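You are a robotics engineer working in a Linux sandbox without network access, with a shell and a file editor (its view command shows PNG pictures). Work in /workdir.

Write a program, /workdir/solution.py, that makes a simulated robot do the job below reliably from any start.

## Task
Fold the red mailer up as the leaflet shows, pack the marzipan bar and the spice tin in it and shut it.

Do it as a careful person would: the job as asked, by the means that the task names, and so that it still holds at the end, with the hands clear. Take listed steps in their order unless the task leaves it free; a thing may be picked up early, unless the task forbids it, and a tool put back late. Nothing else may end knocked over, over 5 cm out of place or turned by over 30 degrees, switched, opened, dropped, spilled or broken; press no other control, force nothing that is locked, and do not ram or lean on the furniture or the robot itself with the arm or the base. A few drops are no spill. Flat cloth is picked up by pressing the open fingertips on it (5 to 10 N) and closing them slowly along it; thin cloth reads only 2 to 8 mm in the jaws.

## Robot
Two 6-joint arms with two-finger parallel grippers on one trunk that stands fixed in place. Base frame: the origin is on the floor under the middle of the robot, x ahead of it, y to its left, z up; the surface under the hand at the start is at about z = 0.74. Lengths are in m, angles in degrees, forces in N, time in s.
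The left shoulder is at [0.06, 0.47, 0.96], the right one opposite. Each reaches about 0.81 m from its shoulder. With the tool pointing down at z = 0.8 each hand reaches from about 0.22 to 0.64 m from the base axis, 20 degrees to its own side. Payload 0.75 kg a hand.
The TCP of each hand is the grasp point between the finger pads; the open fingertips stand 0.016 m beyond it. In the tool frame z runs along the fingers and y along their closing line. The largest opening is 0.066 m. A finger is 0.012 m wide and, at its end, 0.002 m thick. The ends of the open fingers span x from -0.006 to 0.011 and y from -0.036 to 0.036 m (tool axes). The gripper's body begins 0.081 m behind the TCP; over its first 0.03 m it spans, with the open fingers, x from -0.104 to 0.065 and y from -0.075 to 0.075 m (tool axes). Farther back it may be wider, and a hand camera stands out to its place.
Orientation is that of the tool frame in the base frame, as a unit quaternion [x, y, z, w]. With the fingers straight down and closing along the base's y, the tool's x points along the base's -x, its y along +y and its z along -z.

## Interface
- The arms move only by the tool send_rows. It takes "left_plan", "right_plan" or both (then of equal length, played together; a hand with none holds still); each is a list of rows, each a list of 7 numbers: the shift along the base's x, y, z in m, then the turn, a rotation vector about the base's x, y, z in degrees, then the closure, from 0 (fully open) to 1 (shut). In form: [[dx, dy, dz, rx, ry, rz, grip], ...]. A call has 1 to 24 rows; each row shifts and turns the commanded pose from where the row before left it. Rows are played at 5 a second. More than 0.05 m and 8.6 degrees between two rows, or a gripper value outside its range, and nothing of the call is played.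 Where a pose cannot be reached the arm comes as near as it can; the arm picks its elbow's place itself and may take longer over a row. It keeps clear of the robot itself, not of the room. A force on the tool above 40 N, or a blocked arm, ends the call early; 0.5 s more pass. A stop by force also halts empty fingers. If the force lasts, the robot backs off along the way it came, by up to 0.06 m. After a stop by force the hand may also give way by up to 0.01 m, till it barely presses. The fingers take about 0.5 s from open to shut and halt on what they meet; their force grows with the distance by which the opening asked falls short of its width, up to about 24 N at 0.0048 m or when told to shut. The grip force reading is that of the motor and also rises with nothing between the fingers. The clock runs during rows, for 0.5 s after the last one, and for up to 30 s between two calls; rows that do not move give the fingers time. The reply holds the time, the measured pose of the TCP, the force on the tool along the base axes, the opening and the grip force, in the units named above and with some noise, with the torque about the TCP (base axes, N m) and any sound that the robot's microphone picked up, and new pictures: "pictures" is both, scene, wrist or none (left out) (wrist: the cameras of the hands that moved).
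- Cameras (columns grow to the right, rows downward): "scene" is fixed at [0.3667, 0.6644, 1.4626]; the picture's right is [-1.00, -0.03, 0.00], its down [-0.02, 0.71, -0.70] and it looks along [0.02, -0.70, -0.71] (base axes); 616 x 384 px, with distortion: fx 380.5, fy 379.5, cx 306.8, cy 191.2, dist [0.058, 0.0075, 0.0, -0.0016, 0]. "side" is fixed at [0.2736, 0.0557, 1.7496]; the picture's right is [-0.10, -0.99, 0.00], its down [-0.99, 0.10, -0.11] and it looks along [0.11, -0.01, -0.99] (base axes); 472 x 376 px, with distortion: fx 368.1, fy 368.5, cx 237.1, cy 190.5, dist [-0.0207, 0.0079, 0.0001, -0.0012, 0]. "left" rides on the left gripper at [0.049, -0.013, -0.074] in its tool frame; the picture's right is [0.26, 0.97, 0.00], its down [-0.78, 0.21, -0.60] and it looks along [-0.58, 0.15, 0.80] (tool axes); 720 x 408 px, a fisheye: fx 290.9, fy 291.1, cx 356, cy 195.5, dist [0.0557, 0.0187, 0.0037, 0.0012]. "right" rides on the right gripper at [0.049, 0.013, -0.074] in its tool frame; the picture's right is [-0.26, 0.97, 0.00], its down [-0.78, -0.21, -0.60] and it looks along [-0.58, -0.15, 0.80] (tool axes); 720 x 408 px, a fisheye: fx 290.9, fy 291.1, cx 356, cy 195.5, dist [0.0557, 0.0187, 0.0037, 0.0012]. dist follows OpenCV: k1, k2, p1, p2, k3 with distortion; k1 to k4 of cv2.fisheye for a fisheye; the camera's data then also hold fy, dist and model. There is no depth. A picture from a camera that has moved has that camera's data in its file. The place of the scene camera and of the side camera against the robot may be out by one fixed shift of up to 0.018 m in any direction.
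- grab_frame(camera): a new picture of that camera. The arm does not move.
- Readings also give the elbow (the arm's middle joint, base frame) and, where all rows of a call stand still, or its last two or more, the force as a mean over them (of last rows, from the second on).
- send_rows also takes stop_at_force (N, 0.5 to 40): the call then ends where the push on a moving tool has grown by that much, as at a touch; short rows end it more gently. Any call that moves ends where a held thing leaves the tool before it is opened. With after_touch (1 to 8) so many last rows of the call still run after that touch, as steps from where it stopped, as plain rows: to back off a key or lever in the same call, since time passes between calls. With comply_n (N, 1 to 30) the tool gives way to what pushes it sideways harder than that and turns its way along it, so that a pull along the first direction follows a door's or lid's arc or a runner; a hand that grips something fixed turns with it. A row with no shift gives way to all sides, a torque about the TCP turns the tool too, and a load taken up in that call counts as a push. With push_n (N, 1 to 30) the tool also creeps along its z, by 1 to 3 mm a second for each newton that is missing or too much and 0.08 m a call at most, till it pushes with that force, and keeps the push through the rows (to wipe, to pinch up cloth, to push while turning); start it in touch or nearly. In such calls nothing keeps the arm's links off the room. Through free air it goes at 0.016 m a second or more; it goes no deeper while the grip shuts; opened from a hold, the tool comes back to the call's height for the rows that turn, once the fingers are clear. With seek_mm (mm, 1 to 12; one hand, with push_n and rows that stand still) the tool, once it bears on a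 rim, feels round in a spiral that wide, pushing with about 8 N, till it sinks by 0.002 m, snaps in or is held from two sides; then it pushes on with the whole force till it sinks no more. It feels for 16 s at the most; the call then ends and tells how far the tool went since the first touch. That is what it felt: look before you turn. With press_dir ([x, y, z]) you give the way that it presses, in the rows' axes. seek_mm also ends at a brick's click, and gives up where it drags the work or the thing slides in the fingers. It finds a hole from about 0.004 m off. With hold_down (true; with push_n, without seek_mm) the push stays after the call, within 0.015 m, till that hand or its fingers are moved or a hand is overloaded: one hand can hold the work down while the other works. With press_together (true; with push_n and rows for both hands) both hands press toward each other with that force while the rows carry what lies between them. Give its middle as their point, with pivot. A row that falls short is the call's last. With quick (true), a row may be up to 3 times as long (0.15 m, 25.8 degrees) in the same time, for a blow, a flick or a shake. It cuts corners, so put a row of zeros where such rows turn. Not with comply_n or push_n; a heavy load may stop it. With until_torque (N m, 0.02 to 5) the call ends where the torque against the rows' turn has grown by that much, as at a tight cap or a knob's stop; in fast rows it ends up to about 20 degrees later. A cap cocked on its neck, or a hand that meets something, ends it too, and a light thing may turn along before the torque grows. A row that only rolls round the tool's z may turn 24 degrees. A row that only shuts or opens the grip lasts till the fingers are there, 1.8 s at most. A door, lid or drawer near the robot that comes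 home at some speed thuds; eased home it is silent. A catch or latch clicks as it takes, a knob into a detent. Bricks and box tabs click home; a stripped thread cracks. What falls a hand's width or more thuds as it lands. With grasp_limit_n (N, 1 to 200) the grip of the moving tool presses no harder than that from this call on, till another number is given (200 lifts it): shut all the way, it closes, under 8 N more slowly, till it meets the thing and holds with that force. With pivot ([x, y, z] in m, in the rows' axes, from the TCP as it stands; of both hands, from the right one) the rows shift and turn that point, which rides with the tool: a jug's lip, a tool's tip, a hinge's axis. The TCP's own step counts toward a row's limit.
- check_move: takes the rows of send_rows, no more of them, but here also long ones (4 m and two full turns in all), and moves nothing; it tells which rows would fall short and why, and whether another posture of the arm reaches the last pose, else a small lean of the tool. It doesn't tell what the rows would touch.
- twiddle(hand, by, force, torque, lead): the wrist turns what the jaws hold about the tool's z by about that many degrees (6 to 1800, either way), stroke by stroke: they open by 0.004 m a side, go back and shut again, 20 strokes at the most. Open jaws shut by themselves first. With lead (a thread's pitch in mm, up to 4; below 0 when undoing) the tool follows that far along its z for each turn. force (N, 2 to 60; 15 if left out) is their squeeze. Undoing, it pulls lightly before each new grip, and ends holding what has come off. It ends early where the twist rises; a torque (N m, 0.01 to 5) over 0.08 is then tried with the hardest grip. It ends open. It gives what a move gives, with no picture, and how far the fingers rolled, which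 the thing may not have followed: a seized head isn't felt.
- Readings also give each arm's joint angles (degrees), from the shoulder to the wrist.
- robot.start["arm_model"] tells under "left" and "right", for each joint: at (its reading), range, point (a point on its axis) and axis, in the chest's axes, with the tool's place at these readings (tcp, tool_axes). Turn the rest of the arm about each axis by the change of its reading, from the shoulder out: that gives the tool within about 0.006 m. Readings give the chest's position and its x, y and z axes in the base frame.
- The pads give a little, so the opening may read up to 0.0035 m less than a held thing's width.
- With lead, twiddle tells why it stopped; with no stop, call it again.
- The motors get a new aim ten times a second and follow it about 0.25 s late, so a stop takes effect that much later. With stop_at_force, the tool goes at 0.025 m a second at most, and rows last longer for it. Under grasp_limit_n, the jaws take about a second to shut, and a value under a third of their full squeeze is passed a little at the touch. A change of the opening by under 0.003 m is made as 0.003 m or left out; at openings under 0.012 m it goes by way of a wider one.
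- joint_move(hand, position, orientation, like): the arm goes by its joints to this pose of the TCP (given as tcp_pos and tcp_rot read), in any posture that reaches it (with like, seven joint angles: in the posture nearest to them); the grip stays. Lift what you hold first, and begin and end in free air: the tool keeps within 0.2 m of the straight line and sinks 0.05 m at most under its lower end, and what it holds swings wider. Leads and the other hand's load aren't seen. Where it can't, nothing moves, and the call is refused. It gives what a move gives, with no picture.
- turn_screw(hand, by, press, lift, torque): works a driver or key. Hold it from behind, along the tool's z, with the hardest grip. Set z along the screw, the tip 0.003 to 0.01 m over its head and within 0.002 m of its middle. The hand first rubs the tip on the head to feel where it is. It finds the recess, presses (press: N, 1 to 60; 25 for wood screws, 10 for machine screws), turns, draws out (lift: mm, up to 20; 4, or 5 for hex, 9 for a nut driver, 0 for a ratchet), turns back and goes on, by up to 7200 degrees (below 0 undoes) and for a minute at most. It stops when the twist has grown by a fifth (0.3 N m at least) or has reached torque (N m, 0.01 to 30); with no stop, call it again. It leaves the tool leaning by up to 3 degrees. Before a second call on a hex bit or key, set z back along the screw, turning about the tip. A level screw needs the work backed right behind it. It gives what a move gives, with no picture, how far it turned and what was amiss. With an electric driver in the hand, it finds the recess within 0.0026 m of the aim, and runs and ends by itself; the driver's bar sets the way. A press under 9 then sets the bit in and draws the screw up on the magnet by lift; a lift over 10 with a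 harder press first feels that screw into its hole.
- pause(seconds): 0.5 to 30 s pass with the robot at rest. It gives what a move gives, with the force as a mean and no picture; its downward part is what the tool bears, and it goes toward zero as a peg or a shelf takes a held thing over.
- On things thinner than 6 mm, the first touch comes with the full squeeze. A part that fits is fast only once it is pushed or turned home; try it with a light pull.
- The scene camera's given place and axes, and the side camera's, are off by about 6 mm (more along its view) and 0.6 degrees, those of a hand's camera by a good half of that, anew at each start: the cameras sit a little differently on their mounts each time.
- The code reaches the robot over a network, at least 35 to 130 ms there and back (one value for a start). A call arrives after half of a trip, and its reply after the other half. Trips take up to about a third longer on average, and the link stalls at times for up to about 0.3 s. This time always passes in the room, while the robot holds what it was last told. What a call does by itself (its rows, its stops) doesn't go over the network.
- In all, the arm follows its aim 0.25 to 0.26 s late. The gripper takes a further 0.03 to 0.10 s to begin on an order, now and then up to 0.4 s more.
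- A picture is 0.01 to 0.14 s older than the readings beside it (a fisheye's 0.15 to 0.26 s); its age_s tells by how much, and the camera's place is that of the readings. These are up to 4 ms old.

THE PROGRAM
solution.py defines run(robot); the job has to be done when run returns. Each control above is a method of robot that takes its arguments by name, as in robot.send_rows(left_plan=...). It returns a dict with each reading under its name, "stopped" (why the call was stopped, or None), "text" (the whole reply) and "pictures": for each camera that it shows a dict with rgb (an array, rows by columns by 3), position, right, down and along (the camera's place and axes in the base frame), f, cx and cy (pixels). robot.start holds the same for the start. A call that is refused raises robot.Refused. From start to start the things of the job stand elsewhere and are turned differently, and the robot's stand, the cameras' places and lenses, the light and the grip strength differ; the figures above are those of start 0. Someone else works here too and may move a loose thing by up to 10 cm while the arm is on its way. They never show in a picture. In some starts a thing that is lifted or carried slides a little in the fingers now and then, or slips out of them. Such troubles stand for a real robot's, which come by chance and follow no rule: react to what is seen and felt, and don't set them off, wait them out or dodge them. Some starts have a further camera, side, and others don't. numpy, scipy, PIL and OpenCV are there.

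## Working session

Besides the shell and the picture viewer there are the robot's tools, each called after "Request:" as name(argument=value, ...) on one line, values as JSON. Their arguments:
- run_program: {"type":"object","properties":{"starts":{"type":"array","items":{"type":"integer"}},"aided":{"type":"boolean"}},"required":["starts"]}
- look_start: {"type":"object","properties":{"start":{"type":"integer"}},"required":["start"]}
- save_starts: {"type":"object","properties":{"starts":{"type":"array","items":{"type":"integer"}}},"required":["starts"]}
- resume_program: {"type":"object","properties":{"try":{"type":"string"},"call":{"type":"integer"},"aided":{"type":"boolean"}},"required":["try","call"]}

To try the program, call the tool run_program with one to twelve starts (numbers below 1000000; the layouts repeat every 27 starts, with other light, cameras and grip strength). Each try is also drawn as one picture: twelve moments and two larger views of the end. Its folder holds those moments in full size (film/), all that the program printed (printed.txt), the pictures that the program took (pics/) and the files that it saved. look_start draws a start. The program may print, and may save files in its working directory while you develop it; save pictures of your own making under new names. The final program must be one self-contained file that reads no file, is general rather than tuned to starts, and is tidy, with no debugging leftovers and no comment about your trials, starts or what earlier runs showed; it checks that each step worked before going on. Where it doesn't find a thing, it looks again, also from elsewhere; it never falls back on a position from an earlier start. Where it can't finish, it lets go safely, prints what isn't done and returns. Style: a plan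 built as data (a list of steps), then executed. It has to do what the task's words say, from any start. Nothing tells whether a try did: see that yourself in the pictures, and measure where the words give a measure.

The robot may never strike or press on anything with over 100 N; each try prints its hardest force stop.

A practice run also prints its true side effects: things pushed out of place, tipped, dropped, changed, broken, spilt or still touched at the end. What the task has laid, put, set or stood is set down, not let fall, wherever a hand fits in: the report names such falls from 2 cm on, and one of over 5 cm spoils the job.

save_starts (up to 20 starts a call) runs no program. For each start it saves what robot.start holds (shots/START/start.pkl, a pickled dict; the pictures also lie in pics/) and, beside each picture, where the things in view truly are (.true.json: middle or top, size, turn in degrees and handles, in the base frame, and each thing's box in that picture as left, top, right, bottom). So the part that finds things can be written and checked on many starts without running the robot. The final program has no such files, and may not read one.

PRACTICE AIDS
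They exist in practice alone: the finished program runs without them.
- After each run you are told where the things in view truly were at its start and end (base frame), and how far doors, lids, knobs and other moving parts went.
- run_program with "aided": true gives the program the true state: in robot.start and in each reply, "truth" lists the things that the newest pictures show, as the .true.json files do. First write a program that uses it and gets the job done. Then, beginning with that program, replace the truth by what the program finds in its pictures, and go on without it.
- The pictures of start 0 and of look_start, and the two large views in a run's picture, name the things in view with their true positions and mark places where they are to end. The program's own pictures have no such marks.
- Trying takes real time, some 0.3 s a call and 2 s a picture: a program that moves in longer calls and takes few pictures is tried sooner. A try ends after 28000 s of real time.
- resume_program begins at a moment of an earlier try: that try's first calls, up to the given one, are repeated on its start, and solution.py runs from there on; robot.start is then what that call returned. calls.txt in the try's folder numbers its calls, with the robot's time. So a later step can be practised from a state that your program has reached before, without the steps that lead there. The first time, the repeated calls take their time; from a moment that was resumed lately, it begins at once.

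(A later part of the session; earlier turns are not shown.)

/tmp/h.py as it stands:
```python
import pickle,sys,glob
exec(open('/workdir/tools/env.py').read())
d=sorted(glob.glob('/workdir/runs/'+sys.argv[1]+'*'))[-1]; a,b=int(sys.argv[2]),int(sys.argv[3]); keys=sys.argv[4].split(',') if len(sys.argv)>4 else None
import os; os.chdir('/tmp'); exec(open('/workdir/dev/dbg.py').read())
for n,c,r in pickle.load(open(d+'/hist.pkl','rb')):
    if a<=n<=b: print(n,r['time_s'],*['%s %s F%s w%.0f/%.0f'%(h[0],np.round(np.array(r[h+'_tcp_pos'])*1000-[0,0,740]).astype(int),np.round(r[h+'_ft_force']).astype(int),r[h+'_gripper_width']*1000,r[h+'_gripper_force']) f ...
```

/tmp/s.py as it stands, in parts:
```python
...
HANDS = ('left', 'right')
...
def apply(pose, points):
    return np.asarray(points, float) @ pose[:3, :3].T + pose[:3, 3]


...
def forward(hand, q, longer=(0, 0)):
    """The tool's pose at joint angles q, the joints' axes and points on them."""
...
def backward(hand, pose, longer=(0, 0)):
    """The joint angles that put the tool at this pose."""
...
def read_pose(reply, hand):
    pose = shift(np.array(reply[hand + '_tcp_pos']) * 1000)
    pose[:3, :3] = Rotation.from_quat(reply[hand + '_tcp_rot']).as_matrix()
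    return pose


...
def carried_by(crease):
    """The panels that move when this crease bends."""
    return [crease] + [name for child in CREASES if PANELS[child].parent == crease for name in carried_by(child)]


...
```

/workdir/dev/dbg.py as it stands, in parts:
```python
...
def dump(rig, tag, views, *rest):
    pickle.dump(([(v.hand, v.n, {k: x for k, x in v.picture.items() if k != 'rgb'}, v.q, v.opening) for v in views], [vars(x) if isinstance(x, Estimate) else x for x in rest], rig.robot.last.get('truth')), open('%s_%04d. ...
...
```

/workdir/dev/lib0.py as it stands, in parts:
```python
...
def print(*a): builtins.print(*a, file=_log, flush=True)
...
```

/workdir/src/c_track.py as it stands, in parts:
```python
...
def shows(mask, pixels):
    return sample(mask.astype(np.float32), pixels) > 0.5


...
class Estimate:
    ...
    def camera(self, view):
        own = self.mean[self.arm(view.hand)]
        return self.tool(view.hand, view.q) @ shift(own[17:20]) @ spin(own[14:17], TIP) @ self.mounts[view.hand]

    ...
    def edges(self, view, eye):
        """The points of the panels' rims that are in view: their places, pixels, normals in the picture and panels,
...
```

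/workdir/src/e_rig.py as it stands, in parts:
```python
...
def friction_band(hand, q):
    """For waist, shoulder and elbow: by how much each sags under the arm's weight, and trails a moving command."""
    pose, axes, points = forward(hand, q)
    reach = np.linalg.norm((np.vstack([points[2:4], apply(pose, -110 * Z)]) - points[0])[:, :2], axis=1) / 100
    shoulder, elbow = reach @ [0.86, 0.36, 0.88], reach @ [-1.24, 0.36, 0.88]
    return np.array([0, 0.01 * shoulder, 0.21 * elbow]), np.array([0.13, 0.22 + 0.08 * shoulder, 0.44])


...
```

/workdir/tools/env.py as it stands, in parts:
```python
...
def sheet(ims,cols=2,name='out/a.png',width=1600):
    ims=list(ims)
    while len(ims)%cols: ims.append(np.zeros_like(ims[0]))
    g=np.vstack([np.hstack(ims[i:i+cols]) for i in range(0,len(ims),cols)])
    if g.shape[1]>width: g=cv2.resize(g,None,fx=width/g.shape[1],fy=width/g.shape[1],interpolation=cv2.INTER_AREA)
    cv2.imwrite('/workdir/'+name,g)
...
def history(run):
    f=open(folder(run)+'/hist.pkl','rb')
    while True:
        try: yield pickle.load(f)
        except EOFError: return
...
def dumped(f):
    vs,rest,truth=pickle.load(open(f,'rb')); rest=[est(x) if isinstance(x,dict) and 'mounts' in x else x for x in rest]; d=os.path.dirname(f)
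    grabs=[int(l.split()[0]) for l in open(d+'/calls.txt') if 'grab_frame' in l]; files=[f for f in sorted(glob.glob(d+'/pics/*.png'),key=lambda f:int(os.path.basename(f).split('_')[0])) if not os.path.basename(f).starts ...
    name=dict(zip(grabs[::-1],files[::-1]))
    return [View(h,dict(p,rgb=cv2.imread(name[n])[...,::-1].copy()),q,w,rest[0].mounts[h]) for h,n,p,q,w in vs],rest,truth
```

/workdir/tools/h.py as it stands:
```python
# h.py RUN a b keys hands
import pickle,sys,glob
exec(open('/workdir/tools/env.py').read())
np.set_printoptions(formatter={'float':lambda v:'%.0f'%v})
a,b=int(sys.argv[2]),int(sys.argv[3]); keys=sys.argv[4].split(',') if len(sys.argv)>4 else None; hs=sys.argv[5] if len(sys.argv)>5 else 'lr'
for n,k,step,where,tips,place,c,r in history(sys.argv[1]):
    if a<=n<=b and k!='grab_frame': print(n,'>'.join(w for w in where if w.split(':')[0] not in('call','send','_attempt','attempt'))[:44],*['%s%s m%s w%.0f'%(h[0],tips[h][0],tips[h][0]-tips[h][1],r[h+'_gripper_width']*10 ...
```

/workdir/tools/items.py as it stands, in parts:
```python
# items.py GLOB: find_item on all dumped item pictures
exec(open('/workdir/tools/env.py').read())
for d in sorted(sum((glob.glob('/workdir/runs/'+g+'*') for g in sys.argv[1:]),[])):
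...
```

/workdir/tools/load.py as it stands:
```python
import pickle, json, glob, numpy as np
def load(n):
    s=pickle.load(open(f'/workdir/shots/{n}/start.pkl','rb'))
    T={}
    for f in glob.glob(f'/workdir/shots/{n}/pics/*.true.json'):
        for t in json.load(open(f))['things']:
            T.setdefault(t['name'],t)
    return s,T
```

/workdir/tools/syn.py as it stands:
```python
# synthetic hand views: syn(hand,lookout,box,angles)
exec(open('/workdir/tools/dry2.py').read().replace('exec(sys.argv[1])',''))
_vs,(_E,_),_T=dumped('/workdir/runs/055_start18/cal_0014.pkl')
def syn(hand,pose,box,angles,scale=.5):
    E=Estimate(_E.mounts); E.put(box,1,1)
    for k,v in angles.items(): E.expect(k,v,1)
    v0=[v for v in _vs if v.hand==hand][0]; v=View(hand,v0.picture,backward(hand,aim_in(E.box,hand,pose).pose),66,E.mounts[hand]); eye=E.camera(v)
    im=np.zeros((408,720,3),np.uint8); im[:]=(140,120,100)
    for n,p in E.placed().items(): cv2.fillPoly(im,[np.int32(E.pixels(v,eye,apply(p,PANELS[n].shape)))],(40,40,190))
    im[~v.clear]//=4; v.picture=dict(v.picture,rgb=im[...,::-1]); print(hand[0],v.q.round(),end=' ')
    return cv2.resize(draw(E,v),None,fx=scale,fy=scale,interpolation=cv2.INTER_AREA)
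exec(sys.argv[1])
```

View /workdir/out/a.png

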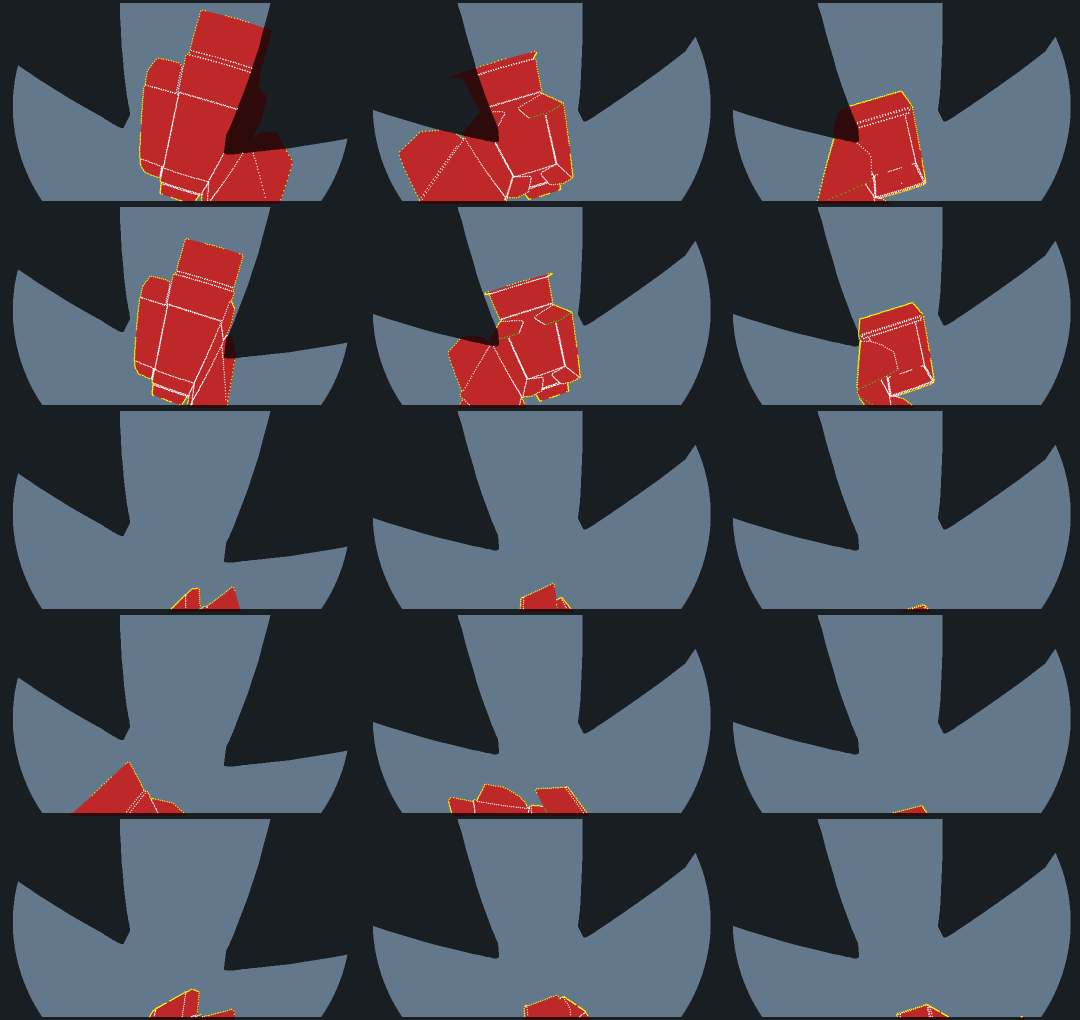

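```bash
cd /workdir; python3 tools/syn.py "
L=[stance([-10,280,110],-105,22,-90),stance([0,280,110],-72,22,90),stance([-30,280,120],-60,22,110),stance([-10,290,130],-88,5,180)]
ims=[]
for l in L: ims+=[syn('left',l,FAR,BACK),syn('right',l,CENTRAL,KNEER),syn('right',l,LAST,TUCK)]; print()
sheet(ims,3)
"
```

```text
l [-1.0 38.0 115.0 -82.0 69.0 62.0] r [-0.0 46.0 97.0 65.0 81.0 -55.0] r [-1.0 43.0 104.0 67.0 79.0 -57.0] 
l [-11.0 31.0 137.0 -131.0 59.0 -100.0] r [0.0 35.0 123.0 98.0 63.0 113.0] r [1.0 33.0 128.0 103.0 63.0 109.0] 
l [-26.0 25.0 146.0 -162.0 60.0 -73.0] r [5.0 28.0 137.0 119.0 60.0 84.0] r [7.0 27.0 142.0 124.0 61.0 80.0] 
l [2.0 44.0 128.0 -106.0 83.0 -8.0] r [-6.0 48.0 110.0 84.0 87.0 21.0] r [-6.0 46.0 116.0 86.0 86.0 17.0] 
```

View /workdir/out/a.png

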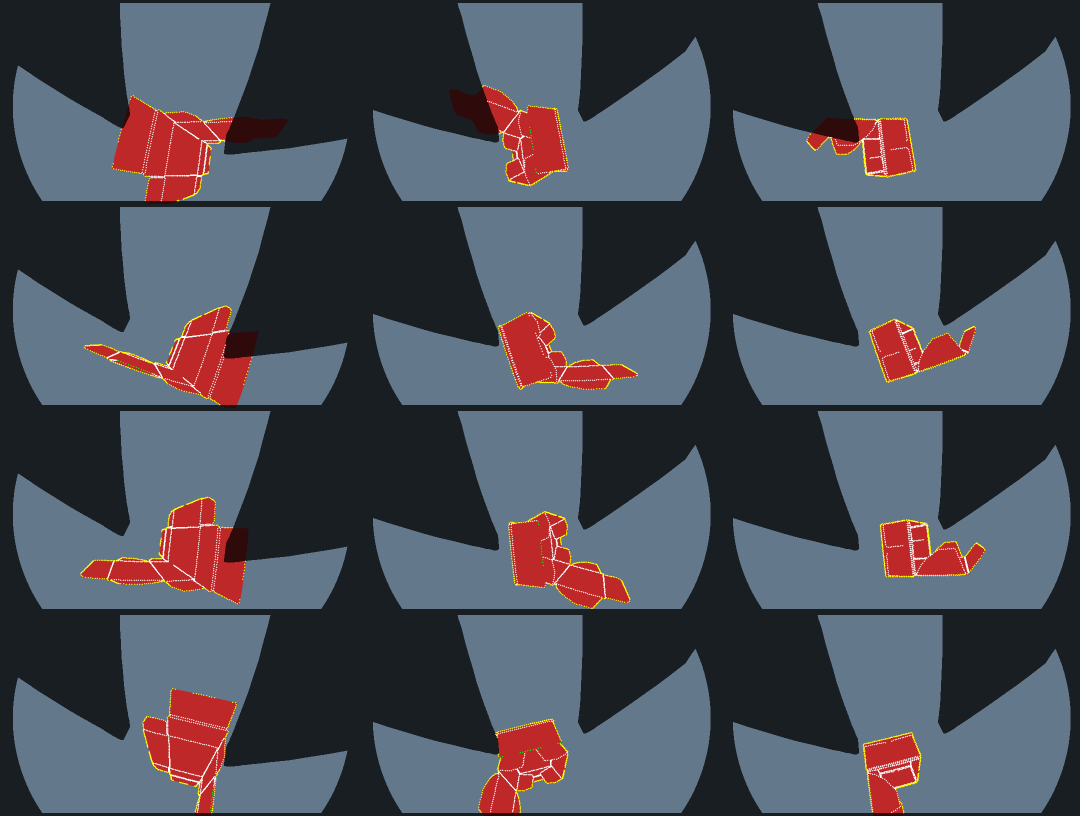

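```bash
cd /workdir; cat > /tmp/a.py <<'E'
exec(open('/workdir/tools/env.py').read())
ims=[]
for r,n in (('16',115),('16',134),('16',174)):
    vs,rest,T=dumped('runs/055_start%s/app_%04d.pkl'%(r,n)); E=rest[0]
    for v in vs:
        im=v.picture['rgb'][...,::-1].copy()
        _, pixels, normals, owner, free, band = E.edges(v, E.camera(v)); free &= ~np.isin(owner, carried_by('lid'))
        inner, outer = (pixels + way * (band / 2 + 12)[:, None] * normals for way in (-1, 1))
        b=free & shows(v.red, inner) & shows(v.ground, outer); g=free & (shows(v.ground, inner) | shows(v.red, outer))
        for u,x,y in zip(pixels,b,g): cv2.circle(im,tuple(map(int,u)),2,(255,0,255) if y else (0,255,0) if x else (255,255,255),-1)
        ims.append(im)
sheet(ims,2,width=1100)
E
python3 /tmp/a.py
```

```text
(no output)
```

View /workdir/out/a.png

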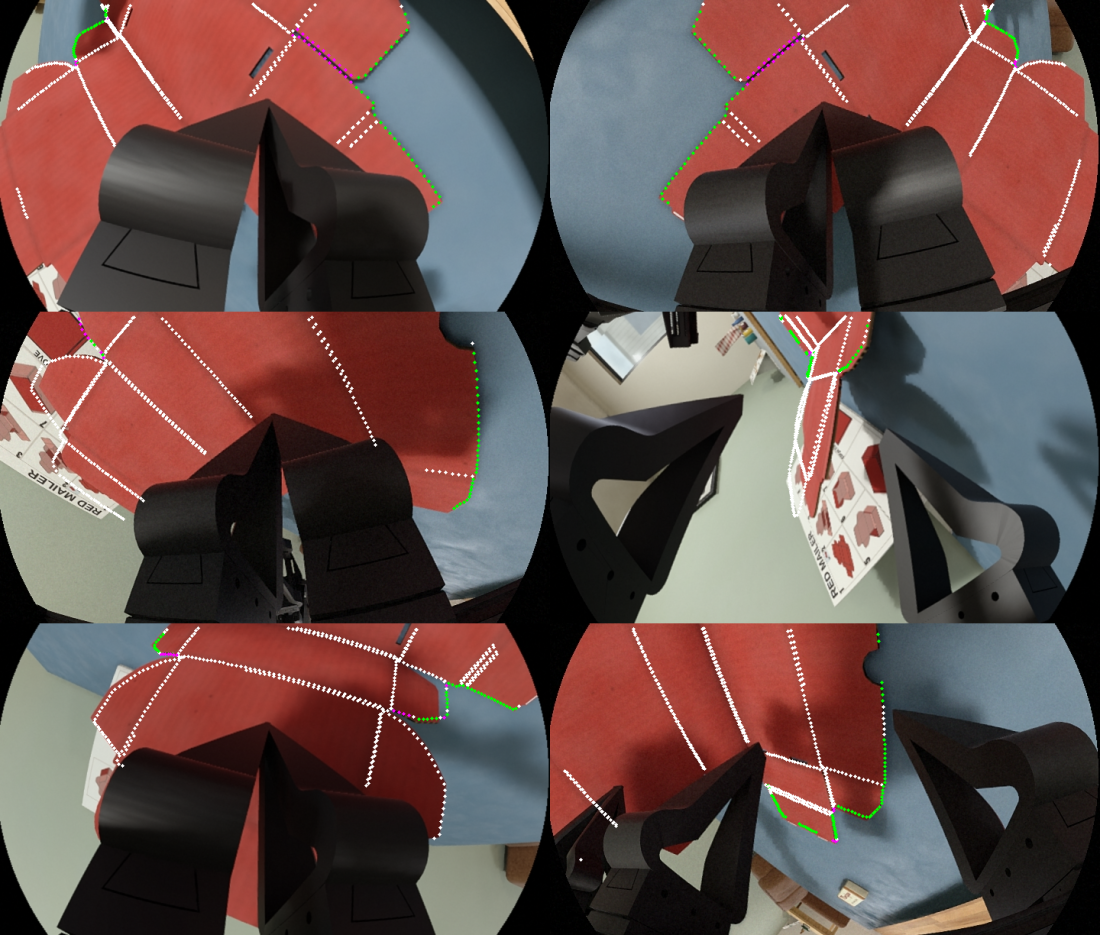

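```bash
cd /workdir; python3 tools/h.py 055_16 641 666 lid,tuck,Lw,Rw lr | cut -c1-210; python3 - <<'E'
exec(open('/workdir/tools/env.py').read())
for h in history('055_16'):
    if 655<=h[0]<=664: print(h[0],h[7]['right_ft_force'],h[6]['right'][1].round(),h[6]['right'][3].round(),h[7]['left_ft_force'])
E
```

```text
641 shut_lid:1573>hold:1096>press_down:1910>pres l[-28 95 66] m[-3 0 -1] w0 r[82 -110 206] m[1 1 -5] w66 (398,-8,741 y-3 t0) lid=1.5 tuck=45.9 Lw=101.6 Rw=94.6
642 shut_lid:1574>follow:938 l[-28 95 66] m[-3 0 -1] w0 r[47 -46 173] m[-1 -1 -8] w66 (398,-8,741 y-3 t0) lid=1.7 tuck=45.9 Lw=101.6 Rw=94.6
643 shut_lid:1575>settle:1023 l[-28 95 66] m[-3 0 -1] w0 r[50 -44 178] m[2 1 -4] w66 (398,-8,741 y-3 t0) lid=1.6 tuck=45.9 Lw=101.6 Rw=94.6
644 shut_lid:1575>settle:1023 l[-28 95 66] m[-3 0 -1] w0 r[47 -45 174] m[-1 0 -7] w66 (398,-8,741 y-3 t0) lid=1.6 tuck=45.9 Lw=101.6 Rw=94.6
645 shut_lid:1575>settle:1023 l[-28 95 66] m[-3 0 -1] w0 r[47 -45 175] m[-1 0 -7] w66 (398,-8,741 y-3 t0) lid=1.6 tuck=45.9 Lw=101.6 Rw=94.6
646 shut_lid:1578>drive:944 l[-28 95 66] m[-3 0 -1] w0 r[38 -47 172] m[2 -2 -4] w62 (398,-8,741 y-3 t0) lid=5.2 tuck=48.2 Lw=101.6 Rw=94.6
647 shut_lid:1578>drive:944 l[-28 95 66] m[-3 0 -1] w0 r[31 -47 171] m[3 -2 -2] w60 (398,-8,741 y-3 t0) lid=8.4 tuck=48.4 Lw=101.6 Rw=94.6
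648 shut_lid:1578>drive:944 l[-28 95 66] m[-3 -0 -1] w0 r[19 -46 169] m[3 -1 2] w60 (398,-8,741 y-3 t0) lid=13.7 tuck=51.8 Lw=101.6 Rw=94.6
649 shut_lid:1578>drive:944 l[-28 95 66] m[-3 0 -1] w0 r[4 -46 162] m[1 -1 1] w57 (398,-8,741 y-3 t0) lid=22.2 tuck=54.0 Lw=101.6 Rw=94.6
650 shut_lid:1578>drive:944 l[-28 95 66] m[-3 -0 -1] w0 r[-0 -45 160] m[1 -0 1] w57 (398,-8,741 y-3 t0) lid=24.8 tuck=54.0 Lw=101.6 Rw=94.6
651 shut_lid:1578>drive:944 l[-28 95 66] m[-3 -0 -1] w0 r[-14 -43 149] m[-3 2 -0] w57 (398,-8,741 y-3 t0) lid=33.4 tuck=57.9 Lw=101.6 Rw=94.6
652 shut_lid:1578>drive:944 l[-28 95 66] m[-3 -0 -1] w0 r[-25 -43 140] m[-4 2 1] w54 (398,-9,741 y-3 t0) lid=40.0 tuck=62.9 Lw=101.6 Rw=94.6
653 shut_lid:1578>drive:944 l[-27 95 66] m[-2 -0 -1] w0 r[-29 -43 129] m[-4 2 0] w50 (398,-9,741 y-3 t0) lid=45.3 tuck=76.7 Lw=101.6 Rw=94.6
654 shut_lid:1578>drive:944 l[-27 95 66] m[-2 -0 -1] w0 r[-32 -43 121] m[-4 2 0] w47 (398,-9,741 y-3 t0) lid=49.0 tuck=84.5 Lw=101.6 Rw=94.6
655 shut_lid:1578>drive:944 l[-27 95 66] m[-2 -0 -1] w0 r[-36 -42 110] m[-7 3 -3] w42 (398,-9,741 y-3 t0) lid=55.5 tuck=95.3 Lw=101.5 Rw=94.6
656 shut_lid:1578>drive:944 l[-27 95 66] m[-2 -0 -1] w0 r[-32 -42 109] m[-3 3 -1] w40 (398,-9,741 y-3 t0) lid=55.7 tuck=104.6 Lw=101.5 Rw=94.6
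657 shut_lid:1578>drive:944 l[-27 95 66] m[-2 0 -1] w0 r[-31 -45 104] m[-1 -0 0] w37 (399,-9,741 y-3 t0) lid=57.6 tuck=113.5 Lw=101.5 Rw=94.6
658 shut_lid:1578>drive:944 l[-27 95 66] m[-2 0 -1] w0 r[-33 -46 93] m[0 -1 -1] w37 (399,-9,741 y-3 t0) lid=64.1 tuck=115.2 Lw=101.5 Rw=94.6
659 shut_lid:1578>drive:944 l[-27 95 66] m[-2 0 -1] w0 r[-34 -47 86] m[3 -2 -0] w40 (399,-9,741 y-3 t0) lid=67.4 tuck=113.7 Lw=101.5 Rw=94.6
660 shut_lid:1580>drive:944 l[-28 95 66] m[-3 0 -1] w0 r[-35 -48 86] m[12 -3 5] w56 (399,-9,741 y-3 t0) tuck=104.2 Lw=101.5 Rw=94.6
661 shut_lid:1580>drive:944 l[-27 95 66] m[-2 0 -1] w0 r[-41 -48 87] m[11 -3 8] w66 (395,-10,741 y-5 t0) tuck=99.0 Lw=101.5 Rw=94.5
662 shut_lid:1580>drive:944 l[-27 95 65] m[-2 -0 -1] w0 r[-39 -48 87] m[19 -3 17] w66 (396,-10,741 y-5 t0) tuck=96.8 Lw=101.5 Rw=94.5
663 shut_lid:1580>drive:944 l[-28 95 66] m[-3 -0 -0] w0 r[-37 -45 89] m[22 0 31] w66 (396,-10,741 y-5 t0) lid=61.8 tuck=96.8 Lw=101.5 Rw=94.5
664 withdraw:1134>retrace:1008 l[-21 92 122] m[4 -3 5] w0 r[-38 -45 89] m[-1 0 -0] w66 (396,-10,741 y-5 t0) lid=61.2 tuck=96.4 Lw=101.5 Rw=94.5
665 withdraw:1134>retrace:1008 l[-20 92 124] m[5 -3 7] w0 r[-2 -49 158] m[-83 62 -53] w57 (414,-10,741 y-1 t0) lid=38.4 tuck=64.3 Lw=101.4 Rw=94.4
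666 withdraw:1134>retrace:1008 l[-20 91 125] m[5 -4 8] w0 r[85 -114 215] m[3 -3 4] w66 (414,-10,741 y-1 t0) lid=38.4 tuck=64.3 Lw=101.4 Rw=94.4
655 [-1.4, 3.1, 6.6] [43.0 37.0 109.0 127.0 36.0 -1.0] [1.0 -0.0 -0.0] [3.0, 0.0, 20.2]
656 [-0.9, 4.6, 6.5] [44.0 37.0 110.0 134.0 37.0 -11.0] [2.0 -1.0 1.0] [5.3, -1.5, 20.5]
657 [-1.2, 5.3, 6.6] [46.0 39.0 112.0 148.0 40.0 -30.0] [2.0 -4.0 3.0] [2.4, -2.6, 22.4]
658 [-1.2, 3.9, 6.0] [48.0 41.0 114.0 157.0 45.0 -42.0] [4.0 -1.0 1.0] [-0.8, 1.4, 20.3]
659 [-0.2, 2.2, 7.0] [49.0 43.0 114.0 160.0 48.0 -46.0] [4.0 -0.0 1.0] [-0.1, 2.3, 19.9]
660 [-0.3, -0.7, -5.4] [48.0 42.0 114.0 154.0 44.0 -35.0] [3.0 -0.0 1.0] [-2.5, 2.8, 20.4]
661 [-0.7, -3.5, -0.2] [48.0 41.0 114.0 149.0 42.0 -26.0] [-0.0 -1.0 1.0] [-3.5, 1.6, 20.6]
662 [-10.2, -19.3, 25.0] [47.0 42.0 112.0 140.0 40.0 -13.0] [-1.0 2.0 -4.0] [-0.9, 2.6, 21.4]
663 [3.9, 2.7, -0.4] [46.0 44.0 111.0 134.0 41.0 -5.0] [-0.0 6.0 -8.0] [-2.2, 2.1, 1.9]
664 [2.3, 3.3, -1.1] [45.0 41.0 111.0 140.0 41.0 -14.0] [0.0 0.0 0.0] [1.1, -1.3, -6.6]
```

```bash
cd /workdir; ls runs/047*; grep -n -A45 "def shut" dev/steps.py | head -80
```

```text
calls.txt
film
film.png
hist.pkl
log.txt
pics
printed.txt
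solution.py
state_shut.pkl
state_tuck.pkl
state_wingleft.pkl
state_wingright.pkl
view_498_wingleftl.pkl
view_498_wingleftr.pkl
view_521_wingrightl.pkl
view_521_wingrightr.pkl
view_570_shutl.pkl
view_570_shutr.pkl
313:def shut(rig, h, y=45, flip=1, leans=(62,56)):
314-    E = rig.estimate; B = E.box; L = lambda *a: aim_in(B, h, *a); keys = ['B','lid','tuck','Lw','Rw']; back = E.angles['back']
315-    def at(lid, theta, r=83, s=37, off=0, turn=0, w=None):
316-        A = dict(back=back, lid=lid, tuck=theta); a, b = on('lid', 119.7+r, y, 0, **A), on('tuck', 229+s, y, 0, **A)
317-        across = apply(spin(Y*turn), unit(a-b)); into = np.cross(across, -Y); into *= np.sign(-into[2]); lean = np.interp(lid, (0,55), leans)
318-        along = into*cos(lean)-Y*sin(lean); width = w or np.linalg.norm(a-b)
319-        pose = tool_at(a-across*width/2-into*(off+5*sin(lean)), along, flip*(-Y*cos(lean)-into*sin(lean)))
320-        return folded(L(pose, min(66, width)), lid=lid, tuck=theta)
321-    l0, t0 = E.angles['lid'], E.angles['tuck']
322-    rig.swing({h: above(at(l0, t0, off=8, w=66), 75)}); rig.follow({h: [at(l0, t0, off=6, w=66)]}, pace=10); rig.settle([h]); rep(rig,h,'near',keys)
323-    for k in ((l0+8,t0+2),(25,55),(38,70),(47,90),(52,108),(56,114),(62,114),(67,110)):
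324-        rig.drive({h: [at(*k)]}, 8, pace=5); rep(rig,h,str(k),keys)
325-    shot(rig)
326-    for k in ((71,105,83,37,0,14,66),(80,98,83,37,0,26,66),(90,90,83,37,0,36,66)):
327-        rig.drive({h: [at(*k)]}, 10, pace=4); rep(rig,h,str(k[:2]),keys)
328-    last = at(*k); rig.follow({h: [moved(last, 0*Z, -8*Z)]*2}); rig.take(rig.robot.pause(seconds=8)); rep(rig,h,'pressed',keys)
329-    rig.follow({h: [last, moved(last, 60*Z)]}, pace=8); rep(rig,h,'rest',keys)
330-    let_go(rig, [other(h)], 60); E.expect('lid', 90, 3); E.expect('tuck', 90, 3); E.loosen(2,1)
331-def finish(rig, **kw):
332-    tuck(rig, 'right', **kw); shut(rig, 'right')
```

```bash
cd /workdir; python3 tools/h.py 055_16 688 710 lid,tuck r | cut -c1-130 | sed 's/shut_lid://'; python3 - <<'E'
exec(open('/workdir/tools/env.py').read())
for h in history('055_16'):
    if h[0] in (638,642,643,644,645,646,647): print(h[0],h[7]['right_ft_force'],h[6]['right'][1].round(),'bias',h[6]['right'][4],(backward('right',read_pose(h[7],'right'))-h[6]['right'][1]))
E
```

```text
688 1574>follow:938 r[-11 -45 160] m[-2 0 -1] w66 (396,-6,741 y-7 t0) lid=30.0 tuck=52.8
689 1575>settle:1023 r[-8 -44 162] m[1 1 1] w66 (396,-6,741 y-7 t0) lid=30.0 tuck=52.8
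690 1575>settle:1023 r[-9 -46 161] m[0 -1 -0] w66 (396,-6,741 y-7 t0) lid=30.0 tuck=52.8
691 1578>drive:944 r[-15 -47 150] m[0 -2 -1] w60 (396,-6,741 y-7 t0) lid=35.1 tuck=55.8
692 1578>drive:944 r[-19 -46 145] m[0 -1 1] w57 (396,-6,741 y-7 t0) lid=38.7 tuck=57.7
693 1578>drive:944 r[-21 -45 140] m[-1 -0 1] w54 (396,-6,741 y-7 t0) lid=42.1 tuck=63.0
694 1578>drive:944 r[-28 -43 130] m[-2 2 2] w51 (396,-6,741 y-7 t0) lid=49.5 tuck=70.6
695 1578>drive:944 r[-32 -43 122] m[-3 2 1] w48 (396,-6,741 y-7 t0) lid=53.6 tuck=78.5
696 1578>drive:944 r[-35 -43 111] m[-6 2 -2] w42 (396,-6,741 y-7 t0) lid=59.0 tuck=93.4
697 1578>drive:944 r[-27 -48 107] m[2 -3 -3] w40 (402,-6,741 y-1 t0) lid=60.7 tuck=94.7
698 1578>drive:944 r[-31 -45 102] m[-0 -0 -1] w37 (402,-6,741 y-1 t0) lid=62.5 tuck=97.3
699 1578>drive:944 r[-36 -44 94] m[-2 1 0] w37 (402,-6,741 y0 t0) lid=66.7 tuck=95.1
700 1578>drive:944 r[-38 -44 87] m[-1 1 0] w41 (402,-6,741 y0 t0) lid=70.2 tuck=92.5
701 1580>drive:944 r[-40 -46 87] m[6 -1 5] w56 (402,-6,741 y0 t0) lid=67.0 tuck=84.5
702 1580>drive:944 r[-47 -48 80] m[6 -3 2] w66 (402,-6,741 y0 t0) lid=70.7 tuck=70.7
703 1580>drive:944 r[-53 -48 69] m[5 -3 -1] w66 (402,-6,741 y0 t0) tuck=64.2
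704 1580>drive:944 r[-58 -43 64] m[2 2 6] w66 (402,-6,741 y0 t0) lid=86.0 tuck=52.0
705 1582>follow:938 r[-58 -44 63] m[2 1 4] w66 (402,-7,741 y0 t0) tuck=46.4
706 1583 r[-58 -44 62] m[2 1 4] w66 (402,-7,741 y0 t0) tuck=41.4
707 1584>follow:938 r[-57 -48 118] m[3 -3 -0] w66 (402,-7,741 y0 t0) lid=57.0 tuck=51.2
708 1585>lift_off:1102>follow:938 r[-58 -48 119] m[2 -3 1] w66 (402,-7,741 y0 t0) lid=56.7 tuck=51.2
709 survey:1898>survey:1184>look_from:1178>swing r[-29 -138 152] m[1 -3 2] w66 (402,-7,741 y0 t0) tuck=52.0
638 [-12.8, -3.8, 2.7] [18.0 56.0 60.0 74.0 92.0 125.0] bias [-0.2 -0.8 0.7] [0.1 0.3 0.3 -0.1 -0.7 -0.2]
642 [-0.6, -0.8, 3.0] [26.0 58.0 62.0 78.0 84.0 123.0] bias [-0.2 -0.8 0.8] [-0.0 0.5 0.2 -0.6 -0.2 0.3]
643 [-0.8, -0.3, -4.4] [26.0 58.0 62.0 78.0 84.0 123.0] bias [-0.2 -0.8 0.5] [0.1 0.6 -0.9 -0.6 -0.2 0.3]
644 [7.2, 2.6, -5.4] [26.0 58.0 62.0 78.0 84.0 123.0] bias [-0.2 -0.8 0.8] [0.1 0.4 0.2 -0.4 -0.5 0.1]
645 [9.4, 5.4, -6.0] [26.0 58.0 62.0 78.0 84.0 123.0] bias [-0.2 -0.8 0.8] [0.1 0.4 0.2 -0.4 -0.5 0.1]
646 [14.4, 6.5, -5.5] [27.0 56.0 67.0 77.0 81.0 116.0] bias [-0.2 -0.8 0.8] [-0.3 0.4 0.1 0.0 -0.1 -0.1]
647 [14.2, 6.2, -4.9] [27.0 54.0 70.0 76.0 79.0 112.0] bias [-0.2 -0.8 0.8] [-0.3 0.0 0.4 0.2 -0.4 -0.3]
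```

```bash
cd /workdir; cat > /tmp/a.py <<'E'
exec(open('/workdir/tools/env.py').read())
D={}
for run in ('055_15','055_16','055_17','055_18','052_10','052_11','052_12'):
    prev={}
    for n,k,step,where,tips,place,c,r in history(run):
        if k!='send_rows': continue
        for h in HANDS:
            q=backward(h,read_pose(r,h)); cmd=backward(h,c[h][0])
            if h in prev and any(w.startswith('swing') for w in where) and not c[h][2].any() and abs(q-c[h][1]).max()<2.5 and abs(q-prev[h]).max()>1:
                pose, axes, points = forward(h, q); reach = np.linalg.norm((np.vstack([points[2:4], apply(pose, -110 * Z)]) - points[0])[:, :2], axis=1) / 100
                sag,trail=friction_band(h,c[h][1]); tr_=np.round((cmd[:3]-c[h][1][:3]+sag-c[h][4])/trail)
                D.setdefault((run,h),[]).append([n,*(q-cmd)[:3],*tr_,reach@[0.86,0.36,0.88],reach@[-1.24,0.36,0.88],*(q-c[h][1])[:3],*c[h][4]])
            prev[h]=q
pickle.dump(D,open('/tmp/D.pkl','wb'))
for k,v in D.items():
    v=np.array(v); s=''
    for j in (1,2):
        for t in (1,-1):
            m=v[:,4+j]==t
            if m.sum()>2: s+=' j%d%+d n%2d %.2f+-%.2f'%(j,t,m.sum(),v[m,1+j].mean(),v[m,1+j].std())
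    print(*k,s,'miss',v[:,9:12].std(0),'bias',v[:,12:15].mean(0))
v=np.array(D[('055_16','right')]); v=v[np.argsort(v[:,7])]
for t in (1,-1): print(t,' '.join('%.1f:%.1f'%(a[7],a[2]) for a in v if a[5]==t))
E
python3 /tmp/a.py
```

```text
055_15 left  j1+1 n27 0.41+-0.37 j1-1 n18 1.60+-0.19 j2+1 n24 -0.30+-0.29 j2-1 n21 0.44+-0.34 miss [0.2 0.4 0.3] bias [-0.2 -0.7 0.4]
055_15 right  j1+1 n28 0.20+-0.19 j1-1 n13 1.33+-0.26 j2+1 n14 -0.16+-0.20 j2-1 n27 0.55+-0.40 miss [0.1 0.3 0.3] bias [-0.1 -0.7 0.3]
055_16 left  j1+1 n47 0.06+-0.44 j1-1 n28 1.24+-0.46 j2+1 n33 -0.26+-0.27 j2-1 n42 0.51+-0.47 miss [0.2 0.4 0.3] bias [0.0 -0.7 0.3]
055_16 right  j1+1 n51 0.20+-0.47 j1-1 n27 1.12+-0.47 j2+1 n34 -0.04+-0.20 j2-1 n44 0.71+-0.39 miss [0.2 0.4 0.4] bias [-0.1 -0.6 0.3]
055_17 left  j1+1 n19 0.45+-0.21 j1-1 n11 1.61+-0.22 j2+1 n16 -0.38+-0.18 j2-1 n14 0.54+-0.24 miss [0.1 0.3 0.2] bias [-0.0 -0.7 0.3]
055_17 right  j1+1 n20 0.41+-0.16 j1-1 n 9 1.83+-0.38 j2+1 n11 -0.13+-0.21 j2-1 n18 0.50+-0.25 miss [0.1 0.2 0.3] bias [0.0 -0.8 0.2]
055_18 left  j1+1 n39 0.50+-0.18 j1-1 n22 1.75+-0.33 j2+1 n28 0.16+-0.29 j2-1 n33 1.16+-0.39 miss [0.1 0.2 0.3] bias [-0.0 -0.8 0.1]
055_18 right  j1+1 n32 0.12+-0.27 j1-1 n24 1.36+-0.24 j2+1 n26 -0.12+-0.18 j2-1 n30 0.68+-0.30 miss [0.1 0.3 0.3] bias [-0.2 -0.7 0.2]
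052_10 left  j1+1 n11 0.29+-0.20 j1-1 n12 1.57+-0.29 j2+1 n13 -0.09+-0.16 j2-1 n10 0.78+-0.28 miss [0.2 0.5 0.3] bias [0.1 -0.6 0.2]
052_10 right  j1+1 n16 0.53+-0.25 j1-1 n 9 1.81+-0.36 j2+1 n11 -0.22+-0.11 j2-1 n14 0.65+-0.37 miss [0.2 0.3 0.3] bias [-0.1 -0.7 0.3]
052_11 left  j1+1 n10 0.28+-0.21 j1-1 n12 1.72+-0.38 j2+1 n13 0.05+-0.20 j2-1 n 9 0.76+-0.23 miss [0.1 0.7 0.4] bias [-0.1 -0.4 -0.1]
052_11 right  j1+1 n19 0.10+-0.18 j1-1 n 8 1.61+-0.19 j2+1 n11 -0.17+-0.21 j2-1 n16 0.87+-0.27 miss [0.2 0.3 0.3] bias [0.0 -0.7 0.1]
052_12 left  j1+1 n13 0.17+-0.23 j1-1 n15 1.55+-0.32 j2+1 n17 0.09+-0.23 j2-1 n11 0.90+-0.37 miss [0.2 0.6 0.4] bias [-0.1 -0.5 0.0]
052_12 right  j1+1 n20 0.31+-0.18 j1-1 n11 1.55+-0.29 j2+1 n14 -0.27+-0.27 j2-1 n17 0.67+-0.32 miss [0.3 0.3 0.3] bias [-0.0 -0.7 0.2]
1 3.9:0.2 5.0:0.1 5.5:-1.0 5.5:-0.8 5.5:0.3 5.6:0.3 5.6:0.4 5.6:-0.6 5.7:-0.8 5.8:0.3 5.8:-0.6 5.8:0.2 5.8:0.3 5.8:0.8 5.8:0.3 5.8:0.5 5.8:-0.5 5.8:0.6 5.9:0.4 5.9:0.1 6.0:0.3 6.1:-0.9 6.2:0.2 6.3:0.1 6.3:0.2 6.5:0.2 6.6:-0.9 6.9:0.2 7.2:0.8 7.3:0.2 7.4:0.8 7.4:0.2 7.5:0.1 7.7:0.3 7.9:0.3 7.9:0.6 8.1:0.5 8.1:0.6 8.1:0.4 8.4:0.3 8.4:-0.0 8.5:1.1 8.6:0.3 8.6:0.6 8.6:0.2 8.7:0.6 8.9:0.9 9.0:0.6 9.2:0.3 9.3:0.3 9.4:0.3
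-1 4.2:0.9 4.3:1.7 4.3:1.1 4.5:1.3 4.5:0.3 4.5:1.4 4.6:0.8 4.6:1.3 4.7:1.0 4.8:0.5 5.0:0.5 5.1:1.3 5.2:1.0 5.3:0.1 5.3:1.3 5.5:0.1 5.6:1.9 5.7:1.1 5.8:1.3 5.8:1.2 5.9:1.4 6.0:1.3 6.1:1.5 6.1:1.4 6.3:1.4 6.4:1.5 8.1:1.8
```

```bash
cd /workdir; cat > /tmp/a.py <<'E'
import pickle, numpy as np
np.set_printoptions(precision=3,suppress=True,linewidth=200)
D=pickle.load(open('/tmp/D.pkl','rb'))
v=np.array(D[('055_16','right')]); print([(int(a[0]),round(a[2],1),int(a[5])) for a in v if a[2]-0.92+0.63*a[5]<-0.6])
v=np.array(D[('055_16','left')]); print([(int(a[0]),round(a[2],1),int(a[5])) for a in v if a[2]-0.92+0.63*a[5]<-0.6])
V=np.vstack([[a for a in v if not (k[0]=='055_16' and (a[0]>660 or 277<a[0]<293))] for k,v in D.items()])
for j,c in ((0,7),(1,7),(2,8)):
    m=abs(V[:,4+j])==1; t=V[m,4+j]; s=V[m,c]; A=np.c_[0*s+1,s,-t,-t*s]; y=V[m,1+j]; x=np.linalg.lstsq(A,y,rcond=None)[0]; print(j,x,(A@x-y).std(),s.min(),s.mean(),s.max())
    A=np.c_[s,-t,-t*s]; x=np.linalg.lstsq(A,y,rcond=None)[0]; print('  ',x,(A@x-y).std())
E
python3 /tmp/a.py
```

```text
[(667, np.float64(-0.8), 1), (670, np.float64(0.8), -1), (681, np.float64(-1.0), 1), (684, np.float64(-0.9), 1), (709, np.float64(0.1), -1), (712, np.float64(0.9), -1), (715, np.float64(-0.9), 1), (735, np.float64(-0.5), 1), (738, np.float64(0.5), -1), (741, np.float64(-0.6), 1), (763, np.float64(-0.8), 1), (766, np.float64(0.5), -1), (769, np.float64(-0.6), 1), (792, np.float64(0.1), -1), (795, np.float64(0.3), -1)]
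[(277, np.float64(0.9), -1), (667, np.float64(-1.4), 1), (670, np.float64(0.8), -1), (681, np.float64(-1.3), 1), (684, np.float64(-0.5), 1), (709, np.float64(0.2), -1), (712, np.float64(0.7), -1), (715, np.float64(-0.6), 1), (735, np.float64(-1.3), 1), (738, np.float64(0.5), -1), (741, np.float64(-0.4), 1), (763, np.float64(0.4), -1), (766, np.float64(0.9), -1), (792, np.float64(0.6), -1), (795, np.float64(0.9), -1)]
0 [ 0.101 -0.002  0.194 -0.007] 0.216742232286973 3.6426313767204768 6.576142748141431 9.919378148433609
   [ 0.013  0.194 -0.007] 0.21770542909988555
1 [0.071 0.141 0.327 0.059] 0.2383512219096464 3.6426313767204768 6.576142748141431 9.919378148433609
   [0.152 0.306 0.064] 0.23867302598502577
2 [-0.022  0.114  0.358  0.013] 0.32801010007432047 1.800459391933641 2.8858998727038236 4.064073258739552
   [0.107 0.353 0.015] 0.32802646400835883
```

```bash
cd /workdir; for s in 17:258:270 16:173:185; do IFS=: read r a b <<< $s; python3 tools/h.py 055_$r $a $b B,F,lid lr | cut -c1-170 | sed 's/fold_front:[0-9]*>//'; done
```

```text
260 get_under:1334>follow:938 l[124 26 115] m[-1 1 -8] w0 r[-99 19 22] m[-1 -1 -2] w66 (493,9,759 y16 t14) B=73.4 F=-0.0 lid=-0.1
261 get_under:1336>settle:1023 l[125 26 115] m[-0 1 -8] w0 r[-98 20 23] m[0 0 -1] w66 (493,9,759 y16 t14) B=73.3 F=-0.0 lid=-0.1
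262 get_under:1337>follow:938 l[125 25 115] m[-0 0 -7] w0 r[-74 21 21] m[-1 1 -2] w66 (493,9,759 y16 t14) B=73.3 F=-0.0 lid=-0.1
263 get_under:1338>follow:938 l[10 25 134] m[-0 0 -6] w0 r[-73 22 21] m[-0 1 -2] w66 (500,16,742 y12 t0) B=73.1 F=-0.0 lid=-0.2
264 swing:984 l[-5 120 100] m[-27 -23 23] w0 r[-73 22 21] m[0 1 -2] w66 (500,16,742 y12 t0) B=73.1 F=-0.0 lid=-0.2
265 swing:984 l[21 145 72] m[-1 2 -5] w0 r[-73 22 21] m[0 1 -2] w66 (500,16,742 y12 t0) B=73.1 F=-0.0 lid=-0.2
266 hold:1096>press_down:1910>pr l[30 76 6] m[2 -1 2] w0 r[-72 22 20] m[0 1 -3] w66 (500,16,741 y12 t0) B=73.1 F=0.1 lid=-0.2
267 drive:944 l[30 76 6] m[2 -1 2] w0 r[-81 20 35] m[-0 1 -1] w44 (500,16,741 y12 t0) B=73.1 F=0.1 lid=-0.2
268 drive:944 l[30 76 6] m[2 -1 2] w0 r[-70 20 51] m[0 0 -1] w44 (500,16,741 y12 t0) B=73.1 F=0.1 lid=-0.2
269 drive:944 l[30 76 6] m[2 -1 2] w0 r[-58 20 63] m[0 1 1] w44 (500,16,741 y12 t0) B=73.1 F=0.1 lid=-0.2
270 drive:944 l[30 76 6] m[2 -1 2] w0 r[-42 19 65] m[-0 -1 -1] w44 (500,16,741 y12 t0) B=73.1 F=0.1 lid=-0.2
175 get_under:1334>follow:938 l[123 26 118] m[-2 1 -5] w0 r[-100 19 21] m[-2 -1 -2] w66 (479,-7,755 y16 t14) B=73.1 F=-0.0 lid=-0.4
176 get_under:1336>settle:1023 l[123 26 118] m[-1 1 -5] w0 r[-95 21 25] m[3 1 1] w66 (479,-7,755 y15 t14) B=73.1 F=-0.0 lid=-0.4
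177 get_under:1336>settle:1023 l[123 26 118] m[-1 1 -5] w0 r[-98 21 23] m[-0 1 -1] w66 (479,-7,755 y15 t14) B=73.0 F=-0.0 lid=-0.4
178 get_under:1337>follow:938 l[124 26 118] m[-0 1 -5] w0 r[-83 28 21] m[-10 7 -2] w66 (479,-7,756 y15 t14) B=73.0 F=-0.0 lid=-0.4
179 get_under:1338>follow:938 l[19 26 137] m[1 1 -5] w0 r[-81 28 21] m[-8 8 -1] w66 (481,-5,744 y14 t2) B=72.5 F=-0.0 lid=-0.4
180 swing:984 l[-3 120 102] m[-25 -23 24] w0 r[-80 28 21] m[-7 7 -1] w66 (482,-5,744 y14 t2) B=72.5 F=-0.0 lid=-0.4
181 swing:984 l[22 145 76] m[-0 2 -1] w0 r[-80 28 21] m[-7 7 -2] w66 (482,-5,744 y14 t2) B=72.5 F=-0.0 lid=-0.4
182 hold:1096>press_down:1910>pr l[29 74 5] m[1 -3 1] w0 r[-79 28 21] m[-6 7 -2] w66 (483,-5,741 y14 t0) B=72.5 F=6.3 lid=-0.4
183 drive:944 l[30 75 5] m[2 -2 1] w0 r[-87 21 26] m[-6 1 -10] w45 (485,-5,741 y15 t0) B=72.7 F=12.3 lid=-0.4
184 drive:944 l[30 75 5] m[2 -2 1] w0 r[-77 22 47] m[-7 2 -5] w45 (486,-4,741 y15 t0) B=72.7 F=33.9 lid=-0.4
185 drive:944 l[30 75 5] m[2 -2 1] w0 r[-56 22 66] m[2 2 3] w45 (486,-4,741 y15 t0) B=72.7 F=60.6 lid=-0.4
```

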